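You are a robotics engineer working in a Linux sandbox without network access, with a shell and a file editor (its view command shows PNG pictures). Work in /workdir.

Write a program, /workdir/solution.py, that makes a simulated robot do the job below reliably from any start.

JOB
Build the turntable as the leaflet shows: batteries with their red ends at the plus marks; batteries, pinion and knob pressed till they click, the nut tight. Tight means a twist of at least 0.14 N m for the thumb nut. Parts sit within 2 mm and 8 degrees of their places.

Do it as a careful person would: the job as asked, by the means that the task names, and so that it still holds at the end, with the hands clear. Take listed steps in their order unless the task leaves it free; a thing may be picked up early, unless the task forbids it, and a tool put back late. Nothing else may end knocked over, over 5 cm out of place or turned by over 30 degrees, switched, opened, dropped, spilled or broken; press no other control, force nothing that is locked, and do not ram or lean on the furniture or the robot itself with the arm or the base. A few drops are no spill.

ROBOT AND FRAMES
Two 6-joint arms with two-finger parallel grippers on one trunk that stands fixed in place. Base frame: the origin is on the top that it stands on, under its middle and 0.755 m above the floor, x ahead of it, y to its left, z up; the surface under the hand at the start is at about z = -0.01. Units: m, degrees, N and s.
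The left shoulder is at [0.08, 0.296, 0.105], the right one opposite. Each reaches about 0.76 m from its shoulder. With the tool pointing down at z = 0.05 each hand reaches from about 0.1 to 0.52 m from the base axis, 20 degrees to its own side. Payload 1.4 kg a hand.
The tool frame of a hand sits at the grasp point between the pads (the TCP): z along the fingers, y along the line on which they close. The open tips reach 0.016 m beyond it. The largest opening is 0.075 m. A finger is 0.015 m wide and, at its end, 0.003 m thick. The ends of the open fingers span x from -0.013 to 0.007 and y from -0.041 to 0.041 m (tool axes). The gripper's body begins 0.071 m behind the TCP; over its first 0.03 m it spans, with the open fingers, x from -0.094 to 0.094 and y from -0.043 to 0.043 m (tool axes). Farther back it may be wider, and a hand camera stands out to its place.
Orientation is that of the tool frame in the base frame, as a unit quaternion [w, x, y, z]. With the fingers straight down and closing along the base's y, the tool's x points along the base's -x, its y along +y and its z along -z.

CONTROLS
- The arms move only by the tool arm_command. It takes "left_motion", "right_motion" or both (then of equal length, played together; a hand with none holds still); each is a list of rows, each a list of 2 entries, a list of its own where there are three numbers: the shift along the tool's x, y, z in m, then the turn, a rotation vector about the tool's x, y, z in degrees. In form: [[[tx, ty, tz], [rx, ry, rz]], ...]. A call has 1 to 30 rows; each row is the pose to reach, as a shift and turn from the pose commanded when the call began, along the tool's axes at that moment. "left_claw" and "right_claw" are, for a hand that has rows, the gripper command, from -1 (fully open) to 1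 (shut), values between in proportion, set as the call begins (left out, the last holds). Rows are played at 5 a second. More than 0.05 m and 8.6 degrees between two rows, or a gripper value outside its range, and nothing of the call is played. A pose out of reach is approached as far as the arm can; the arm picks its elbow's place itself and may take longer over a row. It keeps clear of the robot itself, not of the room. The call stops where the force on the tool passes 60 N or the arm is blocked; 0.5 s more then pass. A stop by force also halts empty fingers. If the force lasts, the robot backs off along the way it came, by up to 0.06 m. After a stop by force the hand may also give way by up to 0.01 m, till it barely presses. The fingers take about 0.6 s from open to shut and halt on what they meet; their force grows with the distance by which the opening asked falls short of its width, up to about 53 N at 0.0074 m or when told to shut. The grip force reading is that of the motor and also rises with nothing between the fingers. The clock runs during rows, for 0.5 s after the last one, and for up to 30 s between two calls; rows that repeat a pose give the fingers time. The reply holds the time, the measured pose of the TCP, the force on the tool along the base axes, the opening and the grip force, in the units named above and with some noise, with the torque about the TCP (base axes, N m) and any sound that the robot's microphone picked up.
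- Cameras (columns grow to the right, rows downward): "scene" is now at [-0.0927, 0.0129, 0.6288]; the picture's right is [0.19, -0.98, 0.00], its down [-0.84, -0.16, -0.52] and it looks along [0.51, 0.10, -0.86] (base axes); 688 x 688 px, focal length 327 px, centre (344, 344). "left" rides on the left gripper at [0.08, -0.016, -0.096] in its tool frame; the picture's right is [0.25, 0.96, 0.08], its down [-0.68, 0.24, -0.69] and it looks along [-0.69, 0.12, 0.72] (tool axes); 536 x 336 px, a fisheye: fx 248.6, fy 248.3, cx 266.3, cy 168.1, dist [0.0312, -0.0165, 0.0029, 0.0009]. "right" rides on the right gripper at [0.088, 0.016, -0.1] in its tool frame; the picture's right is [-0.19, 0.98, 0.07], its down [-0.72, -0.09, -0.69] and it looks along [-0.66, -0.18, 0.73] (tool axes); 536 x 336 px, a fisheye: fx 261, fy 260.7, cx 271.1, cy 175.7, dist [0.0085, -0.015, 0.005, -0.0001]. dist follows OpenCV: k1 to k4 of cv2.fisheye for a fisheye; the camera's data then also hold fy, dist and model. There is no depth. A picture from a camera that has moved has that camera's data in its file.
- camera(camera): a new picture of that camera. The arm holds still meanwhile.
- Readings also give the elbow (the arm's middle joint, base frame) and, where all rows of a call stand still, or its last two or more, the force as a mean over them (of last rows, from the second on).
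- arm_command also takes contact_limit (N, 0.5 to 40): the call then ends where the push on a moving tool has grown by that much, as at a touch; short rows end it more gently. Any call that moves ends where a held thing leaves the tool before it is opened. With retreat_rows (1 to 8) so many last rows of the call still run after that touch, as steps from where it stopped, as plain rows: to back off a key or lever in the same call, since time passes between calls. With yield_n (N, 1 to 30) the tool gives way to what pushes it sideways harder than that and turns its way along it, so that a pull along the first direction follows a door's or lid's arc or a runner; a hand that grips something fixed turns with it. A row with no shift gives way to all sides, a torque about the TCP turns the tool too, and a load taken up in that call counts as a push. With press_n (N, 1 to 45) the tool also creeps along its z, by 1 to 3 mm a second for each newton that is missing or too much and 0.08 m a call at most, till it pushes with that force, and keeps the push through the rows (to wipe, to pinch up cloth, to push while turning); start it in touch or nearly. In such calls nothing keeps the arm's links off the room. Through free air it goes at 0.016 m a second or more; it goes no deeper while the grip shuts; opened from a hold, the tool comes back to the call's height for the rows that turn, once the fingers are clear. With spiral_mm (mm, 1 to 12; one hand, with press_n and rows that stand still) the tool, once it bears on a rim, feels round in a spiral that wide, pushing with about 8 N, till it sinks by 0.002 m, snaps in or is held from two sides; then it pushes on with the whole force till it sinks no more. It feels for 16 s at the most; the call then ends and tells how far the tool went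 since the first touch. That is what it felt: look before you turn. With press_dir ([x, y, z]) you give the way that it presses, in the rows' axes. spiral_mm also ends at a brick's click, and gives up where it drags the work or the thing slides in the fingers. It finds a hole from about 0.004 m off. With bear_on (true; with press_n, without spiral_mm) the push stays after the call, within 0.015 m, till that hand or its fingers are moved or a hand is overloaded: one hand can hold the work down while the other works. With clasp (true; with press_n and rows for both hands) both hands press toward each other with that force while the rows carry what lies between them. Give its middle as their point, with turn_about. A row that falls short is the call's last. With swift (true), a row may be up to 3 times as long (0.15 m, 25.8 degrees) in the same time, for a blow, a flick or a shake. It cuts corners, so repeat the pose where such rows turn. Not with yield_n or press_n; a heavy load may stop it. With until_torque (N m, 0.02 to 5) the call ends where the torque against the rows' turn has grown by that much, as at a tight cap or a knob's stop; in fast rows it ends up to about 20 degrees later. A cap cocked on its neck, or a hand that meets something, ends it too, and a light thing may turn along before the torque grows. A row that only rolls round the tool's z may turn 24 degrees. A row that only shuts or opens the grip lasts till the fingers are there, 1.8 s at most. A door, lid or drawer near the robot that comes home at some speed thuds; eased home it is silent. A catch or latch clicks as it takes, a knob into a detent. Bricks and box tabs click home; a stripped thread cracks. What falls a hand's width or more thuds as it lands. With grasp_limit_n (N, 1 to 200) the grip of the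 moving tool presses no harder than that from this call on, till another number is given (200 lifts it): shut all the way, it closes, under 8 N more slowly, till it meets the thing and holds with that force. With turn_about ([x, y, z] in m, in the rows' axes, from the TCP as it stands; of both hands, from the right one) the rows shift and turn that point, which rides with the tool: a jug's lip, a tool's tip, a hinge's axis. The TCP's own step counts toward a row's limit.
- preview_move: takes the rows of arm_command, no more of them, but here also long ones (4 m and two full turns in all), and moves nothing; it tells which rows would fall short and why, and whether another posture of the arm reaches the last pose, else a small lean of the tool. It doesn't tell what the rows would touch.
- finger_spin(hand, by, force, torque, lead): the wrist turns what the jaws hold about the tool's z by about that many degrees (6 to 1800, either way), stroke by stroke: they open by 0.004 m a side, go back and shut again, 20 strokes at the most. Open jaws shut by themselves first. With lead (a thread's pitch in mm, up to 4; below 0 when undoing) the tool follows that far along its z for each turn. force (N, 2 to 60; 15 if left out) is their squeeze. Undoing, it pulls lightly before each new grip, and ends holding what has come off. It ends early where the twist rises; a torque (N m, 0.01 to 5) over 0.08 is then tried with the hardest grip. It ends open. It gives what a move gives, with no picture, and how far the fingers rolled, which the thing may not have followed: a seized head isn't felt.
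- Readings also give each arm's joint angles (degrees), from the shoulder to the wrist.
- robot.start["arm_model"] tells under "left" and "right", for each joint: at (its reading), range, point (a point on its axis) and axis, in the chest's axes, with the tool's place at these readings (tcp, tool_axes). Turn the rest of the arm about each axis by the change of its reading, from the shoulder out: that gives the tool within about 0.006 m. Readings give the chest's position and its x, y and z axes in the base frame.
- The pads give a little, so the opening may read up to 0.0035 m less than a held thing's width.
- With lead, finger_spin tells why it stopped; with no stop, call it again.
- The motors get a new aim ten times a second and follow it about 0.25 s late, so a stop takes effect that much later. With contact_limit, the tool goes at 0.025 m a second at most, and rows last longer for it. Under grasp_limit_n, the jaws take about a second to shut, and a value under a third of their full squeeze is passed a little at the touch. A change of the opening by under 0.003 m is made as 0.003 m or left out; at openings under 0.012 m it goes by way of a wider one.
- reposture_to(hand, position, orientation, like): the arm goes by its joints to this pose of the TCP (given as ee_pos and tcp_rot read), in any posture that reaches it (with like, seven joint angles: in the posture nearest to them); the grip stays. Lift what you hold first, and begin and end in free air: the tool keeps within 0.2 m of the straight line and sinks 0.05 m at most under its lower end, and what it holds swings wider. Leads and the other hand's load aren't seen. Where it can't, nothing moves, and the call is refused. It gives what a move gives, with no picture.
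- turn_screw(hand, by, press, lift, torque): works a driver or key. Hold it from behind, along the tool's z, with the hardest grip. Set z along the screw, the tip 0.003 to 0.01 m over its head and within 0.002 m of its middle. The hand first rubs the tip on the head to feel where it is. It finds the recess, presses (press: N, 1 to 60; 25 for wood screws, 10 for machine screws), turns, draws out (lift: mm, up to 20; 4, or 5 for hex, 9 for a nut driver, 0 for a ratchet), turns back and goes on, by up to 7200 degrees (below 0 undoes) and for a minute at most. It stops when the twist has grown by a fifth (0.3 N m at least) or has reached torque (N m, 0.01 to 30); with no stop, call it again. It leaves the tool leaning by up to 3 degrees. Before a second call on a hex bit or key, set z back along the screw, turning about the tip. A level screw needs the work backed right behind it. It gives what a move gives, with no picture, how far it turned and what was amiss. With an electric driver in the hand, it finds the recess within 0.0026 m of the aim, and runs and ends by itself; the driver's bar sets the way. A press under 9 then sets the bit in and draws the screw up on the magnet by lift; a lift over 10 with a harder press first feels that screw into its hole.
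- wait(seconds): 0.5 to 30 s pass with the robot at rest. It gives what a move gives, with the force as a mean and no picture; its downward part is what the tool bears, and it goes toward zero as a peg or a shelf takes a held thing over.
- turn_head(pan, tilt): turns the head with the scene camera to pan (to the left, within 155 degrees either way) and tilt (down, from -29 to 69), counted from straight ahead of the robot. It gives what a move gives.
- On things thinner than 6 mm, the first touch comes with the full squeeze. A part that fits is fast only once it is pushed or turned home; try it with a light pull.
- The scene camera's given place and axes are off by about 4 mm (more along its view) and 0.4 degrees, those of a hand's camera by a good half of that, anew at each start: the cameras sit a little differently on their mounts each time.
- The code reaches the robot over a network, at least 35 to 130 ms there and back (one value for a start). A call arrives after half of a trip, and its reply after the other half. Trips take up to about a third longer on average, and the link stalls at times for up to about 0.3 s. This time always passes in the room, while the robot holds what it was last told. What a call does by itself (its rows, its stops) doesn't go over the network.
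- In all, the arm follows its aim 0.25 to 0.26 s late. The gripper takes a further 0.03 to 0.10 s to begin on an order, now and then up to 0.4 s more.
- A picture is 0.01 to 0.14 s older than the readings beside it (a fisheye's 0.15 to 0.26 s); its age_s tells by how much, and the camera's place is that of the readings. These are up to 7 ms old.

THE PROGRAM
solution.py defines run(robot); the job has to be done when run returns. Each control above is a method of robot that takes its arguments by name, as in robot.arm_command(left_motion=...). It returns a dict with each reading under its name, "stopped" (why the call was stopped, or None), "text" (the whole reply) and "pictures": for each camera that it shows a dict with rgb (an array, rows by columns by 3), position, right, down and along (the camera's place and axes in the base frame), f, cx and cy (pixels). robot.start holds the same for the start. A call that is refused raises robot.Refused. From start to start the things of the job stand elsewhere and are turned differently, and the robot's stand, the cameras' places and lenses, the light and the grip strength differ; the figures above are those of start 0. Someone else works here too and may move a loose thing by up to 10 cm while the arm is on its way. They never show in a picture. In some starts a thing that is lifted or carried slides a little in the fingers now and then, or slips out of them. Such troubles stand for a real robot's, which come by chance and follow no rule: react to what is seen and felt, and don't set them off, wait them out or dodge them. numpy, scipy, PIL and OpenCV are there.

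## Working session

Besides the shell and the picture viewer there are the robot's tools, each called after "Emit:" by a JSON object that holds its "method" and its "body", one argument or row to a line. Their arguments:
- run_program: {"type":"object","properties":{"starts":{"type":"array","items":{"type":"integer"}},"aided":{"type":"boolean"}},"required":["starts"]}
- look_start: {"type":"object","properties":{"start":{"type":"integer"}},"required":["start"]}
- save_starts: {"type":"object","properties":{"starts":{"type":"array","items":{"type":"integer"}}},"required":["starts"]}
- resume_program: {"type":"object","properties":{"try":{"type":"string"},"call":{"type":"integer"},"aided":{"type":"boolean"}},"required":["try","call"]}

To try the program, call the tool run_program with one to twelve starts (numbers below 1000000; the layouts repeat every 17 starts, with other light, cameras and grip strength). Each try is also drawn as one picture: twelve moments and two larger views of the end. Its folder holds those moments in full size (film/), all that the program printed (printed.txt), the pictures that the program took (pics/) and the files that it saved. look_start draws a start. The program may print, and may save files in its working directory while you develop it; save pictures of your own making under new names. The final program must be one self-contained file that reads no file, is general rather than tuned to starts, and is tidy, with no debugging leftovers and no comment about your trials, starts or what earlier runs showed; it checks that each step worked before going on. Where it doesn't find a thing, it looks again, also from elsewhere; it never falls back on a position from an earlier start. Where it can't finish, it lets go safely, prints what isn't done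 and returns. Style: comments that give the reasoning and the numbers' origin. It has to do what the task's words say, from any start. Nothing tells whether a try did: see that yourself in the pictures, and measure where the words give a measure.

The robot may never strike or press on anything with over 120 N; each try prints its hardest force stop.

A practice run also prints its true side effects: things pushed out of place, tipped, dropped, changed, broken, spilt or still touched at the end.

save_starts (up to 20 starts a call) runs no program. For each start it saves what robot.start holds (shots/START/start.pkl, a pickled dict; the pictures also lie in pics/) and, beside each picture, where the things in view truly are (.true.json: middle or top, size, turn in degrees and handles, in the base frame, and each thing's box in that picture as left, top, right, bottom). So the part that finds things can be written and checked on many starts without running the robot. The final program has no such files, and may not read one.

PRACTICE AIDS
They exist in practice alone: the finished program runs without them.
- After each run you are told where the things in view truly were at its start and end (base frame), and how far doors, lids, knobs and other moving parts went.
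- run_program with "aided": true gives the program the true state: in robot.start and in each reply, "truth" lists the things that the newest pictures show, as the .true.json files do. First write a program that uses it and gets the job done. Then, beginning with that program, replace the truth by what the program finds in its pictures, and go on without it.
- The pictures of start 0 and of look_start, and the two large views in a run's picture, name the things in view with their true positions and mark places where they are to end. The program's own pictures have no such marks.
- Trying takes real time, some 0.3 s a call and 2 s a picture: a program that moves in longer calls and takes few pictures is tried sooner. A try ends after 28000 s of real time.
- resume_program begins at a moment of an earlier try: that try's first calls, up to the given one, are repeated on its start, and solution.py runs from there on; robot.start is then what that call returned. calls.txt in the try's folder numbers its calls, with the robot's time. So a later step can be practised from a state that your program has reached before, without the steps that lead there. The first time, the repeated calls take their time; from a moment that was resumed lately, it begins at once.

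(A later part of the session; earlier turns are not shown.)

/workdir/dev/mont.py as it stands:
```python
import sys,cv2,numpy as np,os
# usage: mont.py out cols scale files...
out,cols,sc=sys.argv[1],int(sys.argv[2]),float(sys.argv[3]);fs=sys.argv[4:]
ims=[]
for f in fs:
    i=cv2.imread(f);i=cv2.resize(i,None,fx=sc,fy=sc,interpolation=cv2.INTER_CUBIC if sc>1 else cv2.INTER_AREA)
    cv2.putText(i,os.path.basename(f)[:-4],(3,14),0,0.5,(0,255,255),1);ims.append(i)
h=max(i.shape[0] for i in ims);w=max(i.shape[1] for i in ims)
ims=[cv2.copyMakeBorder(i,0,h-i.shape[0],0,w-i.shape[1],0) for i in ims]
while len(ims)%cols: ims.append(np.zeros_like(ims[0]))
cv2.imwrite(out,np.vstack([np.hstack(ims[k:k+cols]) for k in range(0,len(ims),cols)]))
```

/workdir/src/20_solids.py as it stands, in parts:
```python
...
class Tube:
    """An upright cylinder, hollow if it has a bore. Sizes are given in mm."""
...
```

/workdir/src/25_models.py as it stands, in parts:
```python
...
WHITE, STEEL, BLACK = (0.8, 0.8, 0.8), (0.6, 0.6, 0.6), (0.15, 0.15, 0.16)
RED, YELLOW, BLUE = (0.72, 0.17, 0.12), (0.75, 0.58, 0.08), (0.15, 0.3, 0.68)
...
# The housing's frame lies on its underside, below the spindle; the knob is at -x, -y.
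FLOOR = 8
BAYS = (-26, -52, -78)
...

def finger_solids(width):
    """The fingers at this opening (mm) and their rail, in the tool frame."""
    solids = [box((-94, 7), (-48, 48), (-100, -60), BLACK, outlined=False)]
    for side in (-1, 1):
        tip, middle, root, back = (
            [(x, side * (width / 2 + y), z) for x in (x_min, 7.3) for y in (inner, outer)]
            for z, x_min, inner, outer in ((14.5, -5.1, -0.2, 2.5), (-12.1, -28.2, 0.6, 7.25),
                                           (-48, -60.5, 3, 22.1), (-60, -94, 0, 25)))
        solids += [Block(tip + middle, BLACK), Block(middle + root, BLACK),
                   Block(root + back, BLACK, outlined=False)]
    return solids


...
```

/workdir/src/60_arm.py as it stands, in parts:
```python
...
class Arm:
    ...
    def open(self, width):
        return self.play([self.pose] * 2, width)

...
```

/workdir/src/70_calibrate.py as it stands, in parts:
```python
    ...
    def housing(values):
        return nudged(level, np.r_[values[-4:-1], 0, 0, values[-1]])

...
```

Emit:
{"method": "resume_program", "body": {
  "try": "015_start15",
  "call": 160,
  "aided": true
}}

```text
start 15: the program ran to its end; ended at 515 s after 267 calls; force stops 0; side effects: none; picture: runs/021_start15/film.png
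truly, at the start (base frame, m): motor middle [0.298, 0.035, 0.01], turned 68.0 degrees; blue gear middle [0.072, 0.583, 0.001], turned -70.0 degrees; yellow gear middle [0.236, 0.394, 0.01], turned 74.0 degrees; red gear middle [0.243, 0.458, 0.012], turned 129.0 degrees; ball post middle [0.182, 0.376, 0.026], turned 33.0 degrees; ball post middle [0.16, 0.412, 0.026], turned 126.0 degrees; ball post middle [0.149, 0.451, 0.026], turned 88.0 degrees; ball post middle [0.221, 0.578, 0.026], turned 123.0 degrees; platter middle [0.421, -0.283, 0.014], turned 73.0 degrees; pinion middle [0.188, -0.034, 0.0], turned -94.0 degrees; battery middle [0.459, 0.073, 0.01], turned -25.0 degrees; battery middle [0.162, 0.053, 0.001], turned -78.0 degrees; battery middle [0.378, 0.009, 0.001], turned -6.0 degrees; thumb nut middle [0.22, -0.346, 0.011], turned -86.0 degrees; speed knob middle [0.251, 0.029, 0.002], turned 50.0 degrees; turntable leaflet middle [0.384, 0.547, 0.136], turned -86.0 degrees
truly, at the end (base frame, m): motor middle [0.311, 0.273, 0.025], turned 84.0 degrees; blue gear middle [0.326, 0.251, 0.039], turned -136.0 degrees; yellow gear middle [0.318, 0.223, 0.046], turned -18.0 degrees; red gear middle [0.282, 0.22, 0.057], turned -16.0 degrees; ball post middle [0.344, 0.286, 0.032], turned -116.0 degrees; ball post middle [0.351, 0.162, 0.032], turned -17.0 degrees; ball post middle [0.219, 0.155, 0.032], turned -7.0 degrees; ball post middle [0.212, 0.278, 0.032], turned 113.0 degrees; platter middle [0.421, -0.283, 0.014], turned 73.0 degrees; pinion middle [0.311, 0.273, 0.038], turned -26.0 degrees; battery middle [0.459, 0.073, 0.01], turned -25.0 degrees; battery middle [0.23, 0.217, 0.022], turned -88.0 degrees; battery middle [0.256, 0.219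, 0.021], turned -87.0 degrees; thumb nut middle [0.221, -0.346, 0.011], turned -86.0 degrees; turntable housing middle [0.282, 0.22, 0.046], turned -87.0 degrees; blue backdrop board middle [0.334, 0.18, 0.004], turned -86.0 degrees
```

```bash
cd /workdir; dev/lp | grep -v SINK
```

```text
pose cost 0.0 330 gap 5.4 tilt 0.0 [ -6.28   7.36 114.01  58.46  -0.12  -0.42]
CHECKPOINT above pinion 164
PECK hover [3.34 1.33 6.13]
PECK    0 [0. 0.] [-1.05  0.18] raw [ 0.42  0.22 -1.96] [-1.79 -2.39] 2.8 [0.309, 0.273, 0.047] 1
PECK    1 [0. 0.] [-1.5   1.03] raw [-1.41  1.03 -0.13] [-0.11 -0.21] 2.3 [0.308, 0.274, 0.047] 1
PECK IN 2 [0. 0.] [ 0.01 -0.55  0.32] [ 0.52 -0.85 -4.62] [ 0.32 -1.88 -4.67] -0.1 [0.311, 0.272, 0.043] 1
CHECKPOINT in pinion 177
SEAT [ 0.36 -0.39  0.49] [ -0.08  -0.22 -30.06]
TRUTH pinion [0.31, 0.272, 0.039] -26.0 1 [0.033, 0.045] in housing [30.68 50.46 36.  ]
  #183 t216.2 l 10 [ 0. -0.  0.]  -> [312.1 272.6  47.8] F [0.6, 0.2, 2.1] w 11.8 54.0  heard: snap
PRESS 5 True
SEAT [ 0.18 -0.04 -0.39] [ -0.11  -0.16 -30.08]
TRUTH pinion [0.31, 0.273, 0.038] -26.0 1 [0.032, 0.044] in housing [30.74 51.46 35.  ]
SEAT [ 0.3  -0.05  0.02] [  0.4   -0.21 -29.89]
TRUTH pinion [0.311, 0.273, 0.038] -26.0 0 [0.032, 0.044] in housing [31.73 51.41 35.  ]
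CHECKPOINT done pinion 187
pose cost 2.8 120 gap 20.0 tilt 0.0 [ 82.75  15.21 112.79  52.    -0.   -32.75]
TRUTH blue gear [0.072, 0.583, 0.001] -70.0 0 [-0.006, 0.008] in housing None []
TRUTH blue gear [0.071, 0.582, 0.034] -69.0 1 [0.026, 0.041] in housing None []
pose cost 0.0 220 gap 6.6 tilt 1.0 [-12.08  11.03 108.78  60.01   0.47  -4.89]
CHECKPOINT above blue 207
PECK hover [ 0.96 -0.3   6.29]
PECK    0 [0. 0.] [-0.99  0.4 ] raw [ 0.35  0.23 -1.88] [-1.29 -2.09] 3.0 [0.325, 0.251, 0.054] 1
PECK IN 1 [0. 0.] [-0.55  0.06  0.23] [ 0.37  0.01 -6.79] [ 0.23 -3.45 -4.45 -6.65] 0.7 [0.326, 0.25, 0.047] 1
CHECKPOINT in blue 218
SEAT [ 0.31 -0.06  0.6 ] [  -0.25   -0.12 -139.56]
TRUTH blue gear [0.326, 0.25, 0.039] -136.0 0 [0.032, 0.047] in housing [45.51 27.66 36.  ]
SEAT [ 0.29 -0.03  0.47] [  -0.71    0.12 -139.52]
TRUTH blue gear [0.326, 0.251, 0.039] -136.0 0 [0.032, 0.046] in housing [45.56 28.65 36.  ]
CHECKPOINT done blue 227
pose cost 0.04 0 gap 14.9 tilt 0.0 [ 35.92  -3.88 131.79  52.09   0.    38.08]
TRUTH yellow gear [0.237, 0.394, 0.01] 74.0 0 [0.003, 0.017] in housing [-35.83 176.12   7.  ]
TRUTH yellow gear [0.236, 0.395, 0.048] 73.0 0 [0.041, 0.055] in housing [-36.78 177.17  45.  ]
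pose cost 0.0 340 gap 7.8 tilt 0.0 [-17.29  10.22 108.5   61.19   0.28   0.32]
CHECKPOINT above yellow 246
PECK hover [ 1.41 -3.36  5.91]
PECK    0 [0. 0.] [-2.5   0.57] raw [-1.77  0.47 -1.03] [-1.04 -1.24] 5.2 [0.315, 0.223, 0.061] 1
PECK IN 1 [0. 0.] [ 0.74  0.38 -0.67] [ 0.32 -0.35 -6.28] [-0.67 -3.46 -5.96] -0.2 [0.318, 0.222, 0.055] 0
CHECKPOINT in yellow 256
SEAT [ 0.39 -0.35  0.39] [  0.23   1.63 -20.29]
TRUTH yellow gear [0.318, 0.222, 0.046] -18.0 0 [0.039, 0.053] in housing [36.06  0.11 43.  ]
SEAT [ 0.63  0.06 -0.68] [  0.4    1.87 -20.18]
TRUTH yellow gear [0.318, 0.223, 0.046] -18.0 0 [0.039, 0.053] in housing [36.11  1.11 43.  ]
CHECKPOINT done yellow 265
pose cost 0.18 0 gap 9.9 tilt 0.0 [ 51.06  -1.02 128.01  53.     0.    77.94]
TRUTH red gear [0.243, 0.458, 0.012] 129.0 0 [0.003, 0.021] in housing None []
TRUTH red gear [0.243, 0.457, 0.048] 129.0 0 [0.039, 0.057] in housing None []
pose cost 0.0 340 gap 5.7 tilt 0.0 [-19.63   2.7  113.98  63.27  -0.02   2.88]
CHECKPOINT above red 282
PECK hover [ 0.33 -2.68  4.26]
PECK IN 0 [0. 0.] [ 0.91 -0.37 -1.47] [ 0.07  0.49 -4.89] [-1.47 -4.67] -0.4 [0.281, 0.221, 0.093] 0
CHECKPOINT in red 288
SEAT [ 0.01  0.22 29.67] [ -0.04   0.11 -20.12]
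TRUTH red gear [0.281, 0.22, 0.087] -17.0 1 [0.078, 0.096] in housing [-1.    0.05 84.  ]
SEAT [-0.67  0.32 29.61] [ -0.19   0.06 -20.16]
TRUTH red gear [0.282, 0.22, 0.057] -16.0 0 [0.048, 0.065] in housing [ 0.  0. 54.]
CHECKPOINT done red 296
pose cost 0.12 70 gap 10.1 tilt 0.0 [ 46.68 -22.26 141.23  61.03   0.    56.32]
TRUTH ball post [0.182, 0.376, 0.026] 33.0 0 [0.003, 0.049] in housing [-91.7  161.02  23.  ]
TRUTH ball post [0.181, 0.375, 0.065] 33.0 0 [0.042, 0.088] in housing [-92.75 160.07  62.  ]
pose cost 0.32 240 gap 3.7 tilt 0.0 [ -8.74  12.48 109.04  58.66   0.11 -38.35]
CHECKPOINT above post 312
PECK hover [ 0.93 -1.93  4.46]
PECK IN 0 [0. 0.] [ 1.01 -0.92 -1.79] [ 0.64  0.17 -6.71] [-1.79 -4.48 -7.47] 2.5 [0.344, 0.287, 0.041] 1
CHECKPOINT in post 319
SEAT [ 0.62 -0.01  0.28] [  -0.23   -0.59 -120.14]
TRUTH ball post [0.344, 0.287, 0.032] -117.0 1 [0.009, 0.055] in housing None []
SEAT [ 0.24 -0.1   0.78] [   0.51   -0.89 -120.15]
TRUTH ball post [0.344, 0.286, 0.032] -116.0 0 [0.009, 0.055] in housing [65.37 62.66 29.  ]
CHECKPOINT done post 328
pose cost 0.09 350 gap 9.9 tilt 0.0 [ 61.96 -20.09 139.91  60.18   0.    54.04]
TRUTH ball post [0.16, 0.412, 0.026] 126.0 0 [0.003, 0.049] in housing [-111.78  198.12   23.  ]
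TRUTH ball post [0.159, 0.411, 0.065] 126.0 0 [0.042, 0.088] in housing [-112.84  197.18   62.  ]
pose cost 0.0 340 gap 7.9 tilt 0.0 [-26.05  22.35  96.07  61.85   0.34  -0.94]
CHECKPOINT above post 346
PECK hover [3.18 1.45 9.72]
PECK IN 0 [0. 0.] [ 0.4  -0.19 -3.55] [ 0.69 -0.29 -6.27] [-3.55 -5.74] 0.3 [0.35, 0.162, 0.042] 1
CHECKPOINT in post 352
SEAT [ 1.05 -0.43  0.22] [  0.18  -1.18 -20.15]
TRUTH ball post [0.35, 0.162, 0.032] -17.0 2 [0.009, 0.056] in housing None []
SEAT [ 0.92 -0.24  0.47] [  0.25  -1.32 -20.13]
TRUTH ball post [0.351, 0.162, 0.032] -17.0 0 [0.009, 0.055] in housing None []
CHECKPOINT done post 361
pose cost 0.05 20 gap 20.0 tilt 0.0 [ 68.64 -11.34 133.76  57.58   0.    39.36]
TRUTH ball post [0.149, 0.451, 0.026] 88.0 0 [0.003, 0.049] in housing None []
TRUTH ball post [0.147, 0.449, 0.065] 88.0 0 [0.042, 0.088] in housing None []
pose cost 0.07 350 gap 5.2 tilt 0.0 [-34.17  -3.61 126.18  57.41  -0.36  47.3 ]
CHECKPOINT above post 377
PECK hover [2.35 1.17 3.22]
PECK IN 0 [0. 0.] [ 1.91 -0.75  0.21] [ 0.85  0.1  -6.45] [ 0.21 -3.27 -6.76] -0.5 [0.219, 0.154, 0.043] 1
CHECKPOINT in post 384
SEAT [ 0.85  0.31 -0.47] [ -0.09  -0.55 -10.14]
TRUTH ball post [0.219, 0.154, 0.032] -7.0 1 [0.009, 0.056] in housing [-66.37 -62.61  29.  ]
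SEAT [0.45 0.13 0.28] [  0.19  -0.78 -10.2 ]
TRUTH ball post [0.219, 0.155, 0.032] -7.0 0 [0.009, 0.055] in housing [-66.32 -61.61  29.  ]
CHECKPOINT done post 394
pose cost 0.0 300 gap 14.2 tilt 0.0 [60.29 22.64 96.18 61.19  0.    2.71]
TRUTH ball post [0.221, 0.578, 0.026] 123.0 0 [0.003, 0.049] in housing None []
TRUTH ball post [0.222, 0.579, 0.064] 123.0 1 [0.041, 0.087] in housing None []
pose cost 0.07 110 gap 6.9 tilt 1.0 [  3.78 -18.84 138.66  60.02  -0.52  49.02]
CHECKPOINT above post 410
PECK hover [1.95 1.67 6.41]
PECK IN 0 [0. 0.] [-1.5  -0.38 -0.3 ] [ 0.15  0.85 -7.8 ] [-0.3  -2.09 -4.18 -7.97] -0.2 [0.211, 0.278, 0.042] 1
CHECKPOINT in post 418
SEAT [ 0.52  0.98 -1.1 ] [ -0.67  -0.58 109.87]
TRUTH ball post [0.212, 0.278, 0.032] 113.0 2 [0.009, 0.056] in housing [-66.87  61.58  29.  ]
SEAT [ 0.18  0.64 -0.35] [ -0.58  -0.62 109.86]
TRUTH ball post [0.212, 0.278, 0.032] 113.0 0 [0.009, 0.055] in housing [-66.87  61.58  29.  ]
CHECKPOINT done post 427
```

```bash
cd /workdir
cp -r src dev/src_v2
python - <<'E'
import re
p='/workdir/src/25_models.py';s=open(p).read()
a=s.index("FLOOR = 8");b=s.index("def finger_solids")
s=s[:a]+'''FLOOR = 7
BAYS = (-26, -52, -78)
SOCKETS = ((66, 62), (66, -62), (-66, -62), (-66, 62))
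MOTOR_AT, BLUE_AT, YELLOW_AT, KNOB_AT = (32.42, 50.63), (45.92, 27.25), (36, 0), (-84, -89)


def housing_solids(plus_sides=()):
    """The empty housing. plus_sides tells for each bay on which side in y its plus mark is."""
    solids = [box((-95, 95), (-100, 100), (0, FLOOR), WHITE, outlined=False),
              Tube(14.9, FLOOR, 15.5, BLACK, MOTOR_AT, bore=12.45),
              Tube(4.7, FLOOR, 29.3, BLUE, BLUE_AT), Tube(2, 29.3, 44, STEEL, BLUE_AT, outlined=False),
              Tube(4.7, FLOOR, 36, YELLOW, YELLOW_AT), Tube(2, 36, 51, STEEL, YELLOW_AT, outlined=False),
              Tube(6.65, FLOOR, 45.4, RED), Tube(3, 45.4, 86, STEEL, outlined=False),
              Tube(11.1, FLOOR, 42.7, WHITE, KNOB_AT), Tube(3, 42.7, 52, STEEL, KNOB_AT, outlined=False)]
    solids += [Tube(11, FLOOR, 22.2, WHITE, at, bore=8.65) for at in SOCKETS]
    for side in (-1, 1):
        solids += [box((97.1 * side, 100 * side), (-95, 95), (4, 40.5), WHITE),
                   box((-90, 90), (102.1 * side, 105 * side), (4, 40.5), WHITE)]
    for x, plus in itertools.zip_longest(BAYS, plus_sides):
        solids.append(box((x - 5, x + 5), (-26, 26), (FLOOR, 9.9), BLACK))
        for side in (-1, 1):
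            solids.append(box((x - 8.6, x + 8.6), (26.1 * side, 29.3 * side), (FLOOR, 22.1),
                              RED if side == plus else BLACK))
            solids += [box((x + 7.9 * jaw, x + 10.5 * jaw), (14.3 * side, 19.8 * side), (FLOOR, 17.8), BLACK)
                       for jaw in (-1, 1)]
    return solids


'''+s[b:]
open(p,'w').write(s)
E
ls shots/13/pics shots/15/pics; python dev/mont.py /tmp/m.png 2 1.3 $(ls runs/021_start15/pics/*.png | tail -1) shots/15/pics/000_right.png shots/13/pics/000_right.png shots/4/pics/000_right.png; ls dev/*.png dev/*.jpg /workdir/*.png 2>/dev/null; cat runs/0{1,2}*/log.txt | grep -o "w [0-9.]* [0-9.]* [a-zA-Z].*" | cut -d' ' -f4- | sort | uniq -c
```

```text
shots/13/pics:
000_left.json
000_left.png
000_left.true.json
000_right.json
000_right.png
000_right.true.json
000_scene.json
000_scene.png
000_scene.true.json

shots/15/pics:
000_left.json
000_left.png
000_left.true.json
000_right.json
000_right.png
000_right.true.json
000_scene.json
000_scene.png
000_scene.true.json
      1 stopped in row 10 (left hand): the force on the tool passed its limit at 63 N (the readings are from after the stop); the commanded pose is now the measured one left hand out of reach, approached as far as the arm can: row 9 (row 9: the arm would meet the robot's body; short by 0.003 m and 1.0 degrees) | stops so far: 1, the hardest at 63 N | stopped in row 10 (left hand): the force on the tool passed its limit at 63 N (the readings are from after the stop); the commanded pose is now the measured one
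      1 stopped in row 15 (left hand): the arm was blocked (forearm on something outside); the commanded pose is now the measured one the left forearm leant on something, up to 43 N | hardest press of base, trunk or arm so far: 42 N | stops so far: 1 | stopped in row 15 (left hand): the arm was blocked (forearm on something outside); the commanded pose is now the measured one
      1 stopped in row 5 (left hand): the arm was blocked (forearm on something outside); the commanded pose is now the measured one the left forearm leant on something, up to 61 N | hardest press of base, trunk or arm so far: 61 N | stops so far: 2 | stopped in row 5 (left hand): the arm was blocked (forearm on something outside); the commanded pose is now the measured one
      1 stopped in row 6 (left hand): the arm was blocked (forearm on something outside); the commanded pose is now the measured one the left forearm leant on something, up to 60 N | hardest press of base, trunk or arm so far: 66 N | stops so far: 15 | stopped in row 6 (left hand): the arm was blocked (forearm on something outside); the commanded pose is now the measured one
      1 stopped in row 6 (left hand): the arm was blocked (forearm on something outside); the commanded pose is now the measured one the left forearm leant on something, up to 62 N | hardest press of base, trunk or arm so far: 62 N | stops so far: 3 | stopped in row 6 (left hand): the arm was blocked (forearm on something outside); the commanded pose is now the measured one
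      1 stopped in row 6 (left hand): the arm was blocked (forearm on something outside); the commanded pose is now the measured one the left forearm leant on something, up to 63 N | hardest press of base, trunk or arm so far: 70 N | stops so far: 22 | stopped in row 6 (left hand): the arm was blocked (forearm on something outside); the commanded pose is now the measured one
      1 stopped in row 6 (left hand): the arm was blocked (forearm on something outside); the commanded pose is now the measured one the left forearm leant on something, up to 65 N | hardest press of base, trunk or arm so far: 70 N | stops so far: 25 | stopped in row 6 (left hand): the arm was blocked (forearm on something outside); the commanded pose is now the measured one
      1 stopped in row 6 (left hand): the arm was blocked (forearm on something outside); the commanded pose is now the measured one the left forearm leant on something, up to 66 N | hardest press of base, trunk or arm so far: 70 N | stops so far: 24 | stopped in row 6 (left hand): the arm was blocked (forearm on something outside); the commanded pose is now the measured one
      1 stopped in row 6 (left hand): the arm was blocked (forearm on something outside); the commanded pose is now the measured one the left forearm leant on something, up to 70 N | hardest press of base, trunk or arm so far: 70 N | stops so far: 19 | stopped in row 6 (left hand): the arm was blocked (forearm on something outside); the commanded pose is now the measured one
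      1 stopped in row 6 (left hand): the arm was blocked (forearm on something outside); the commanded pose is now the measured one the left forearm leant on something, up to 70 N | hardest press of base, trunk or arm so far: 70 N | stops so far: 21 | stopped in row 6 (left hand): the arm was blocked (forearm on something outside); the commanded pose is now the measured one
      1 stopped in row 7 (left hand): the arm was blocked (forearm on something outside); the commanded pose is now the measured one the left forearm leant on something, up to 59 N | hardest press of base, trunk or arm so far: 66 N | stops so far: 7 | stopped in row 7 (left hand): the arm was blocked (forearm on something outside); the commanded pose is now the measured one
      1 stopped in row 7 (left hand): the arm was blocked (forearm on something outside); the commanded pose is now the measured one the left forearm leant on something, up to 60 N | hardest press of base, trunk or arm so far: 66 N | stops so far: 16 | stopped in row 7 (left hand): the arm was blocked (forearm on something outside); the commanded pose is now the measured one
      1 stopped in row 7 (left hand): the arm was blocked (forearm on something outside); the commanded pose is now the measured one the left forearm leant on something, up to 61 N | hardest press of base, trunk or arm so far: 66 N | stops so far: 14 | stopped in row 7 (left hand): the arm was blocked (forearm on something outside); the commanded pose is now the measured one
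      1 stopped in row 7 (left hand): the arm was blocked (forearm on something outside); the commanded pose is now the measured one the left forearm leant on something, up to 62 N | hardest press of base, trunk or arm so far: 66 N | stops so far: 10 | stopped in row 7 (left hand): the arm was blocked (forearm on something outside); the commanded pose is now the measured one
      1 stopped in row 7 (left hand): the arm was blocked (forearm on something outside); the commanded pose is now the measured one the left forearm leant on something, up to 62 N | hardest press of base, trunk or arm so far: 66 N | stops so far: 5 | stopped in row 7 (left hand): the arm was blocked (forearm on something outside); the commanded pose is now the measured one
      1 stopped in row 7 (left hand): the arm was blocked (forearm on something outside); the commanded pose is now the measured one the left forearm leant on something, up to 62 N | hardest press of base, trunk or arm so far: 66 N | stops so far: 6 | stopped in row 7 (left hand): the arm was blocked (forearm on something outside); the commanded pose is now the measured one
      1 stopped in row 7 (left hand): the arm was blocked (forearm on something outside); the commanded pose is now the measured one the left forearm leant on something, up to 63 N | hardest press of base, trunk or arm so far: 66 N | stops so far: 8 | stopped in row 7 (left hand): the arm was blocked (forearm on something outside); the commanded pose is now the measured one
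      1 stopped in row 7 (left hand): the arm was blocked (forearm on something outside); the commanded pose is now the measured one the left forearm leant on something, up to 64 N | hardest press of base, trunk or arm so far: 66 N | stops so far: 17 | stopped in row 7 (left hand): the arm was blocked (forearm on something outside); the commanded pose is now the measured one
      1 stopped in row 7 (left hand): the arm was blocked (forearm on something outside); the commanded pose is now the measured one the left forearm leant on something, up to 65 N | hardest press of base, trunk or arm so far: 66 N | stops so far: 18 | stopped in row 7 (left hand): the arm was blocked (forearm on something outside); the commanded pose is now the measured one
      1 stopped in row 7 (left hand): the arm was blocked (forearm on something outside); the commanded pose is now the measured one the left forearm leant on something, up to 65 N | hardest press of base, trunk or arm so far: 66 N | stops so far: 9 | stopped in row 7 (left hand): the arm was blocked (forearm on something outside); the commanded pose is now the measured one
      1 stopped in row 7 (left hand): the arm was blocked (forearm on something outside); the commanded pose is now the measured one the left forearm leant on something, up to 65 N | hardest press of base, trunk or arm so far: 70 N | stops so far: 20 | stopped in row 7 (left hand): the arm was blocked (forearm on something outside); the commanded pose is now the measured one
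      1 stopped in row 7 (left hand): the arm was blocked (forearm on something outside); the commanded pose is now the measured one the left forearm leant on something, up to 67 N | hardest press of base, trunk or arm so far: 66 N | stops so far: 4 | stopped in row 7 (left hand): the arm was blocked (forearm on something outside); the commanded pose is now the measured one
      1 stopped in row 7 (left hand): the arm was blocked (forearm on something outside); the commanded pose is now the measured one the left forearm leant on something, up to 67 N | hardest press of base, trunk or arm so far: 70 N | stops so far: 23 | stopped in row 7 (left hand): the arm was blocked (forearm on something outside); the commanded pose is now the measured one
      1 stopped in row 8 (left hand): the arm was blocked (forearm on something outside); the commanded pose is now the measured one the left forearm leant on something, up to 60 N | hardest press of base, trunk or arm so far: 66 N | stops so far: 12 | stopped in row 8 (left hand): the arm was blocked (forearm on something outside); the commanded pose is now the measured one
      1 stopped in row 8 (left hand): the arm was blocked (forearm on something outside); the commanded pose is now the measured one the left forearm leant on something, up to 61 N | hardest press of base, trunk or arm so far: 66 N | stops so far: 13 | stopped in row 8 (left hand): the arm was blocked (forearm on something outside); the commanded pose is now the measured one
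      1 stopped in row 8 (left hand): the arm was blocked (forearm on something outside); the commanded pose is now the measured one the left forearm leant on something, up to 62 N | hardest press of base, trunk or arm so far: 66 N | stops so far: 11 | stopped in row 8 (left hand): the arm was blocked (forearm on something outside); the commanded pose is now the measured one
```

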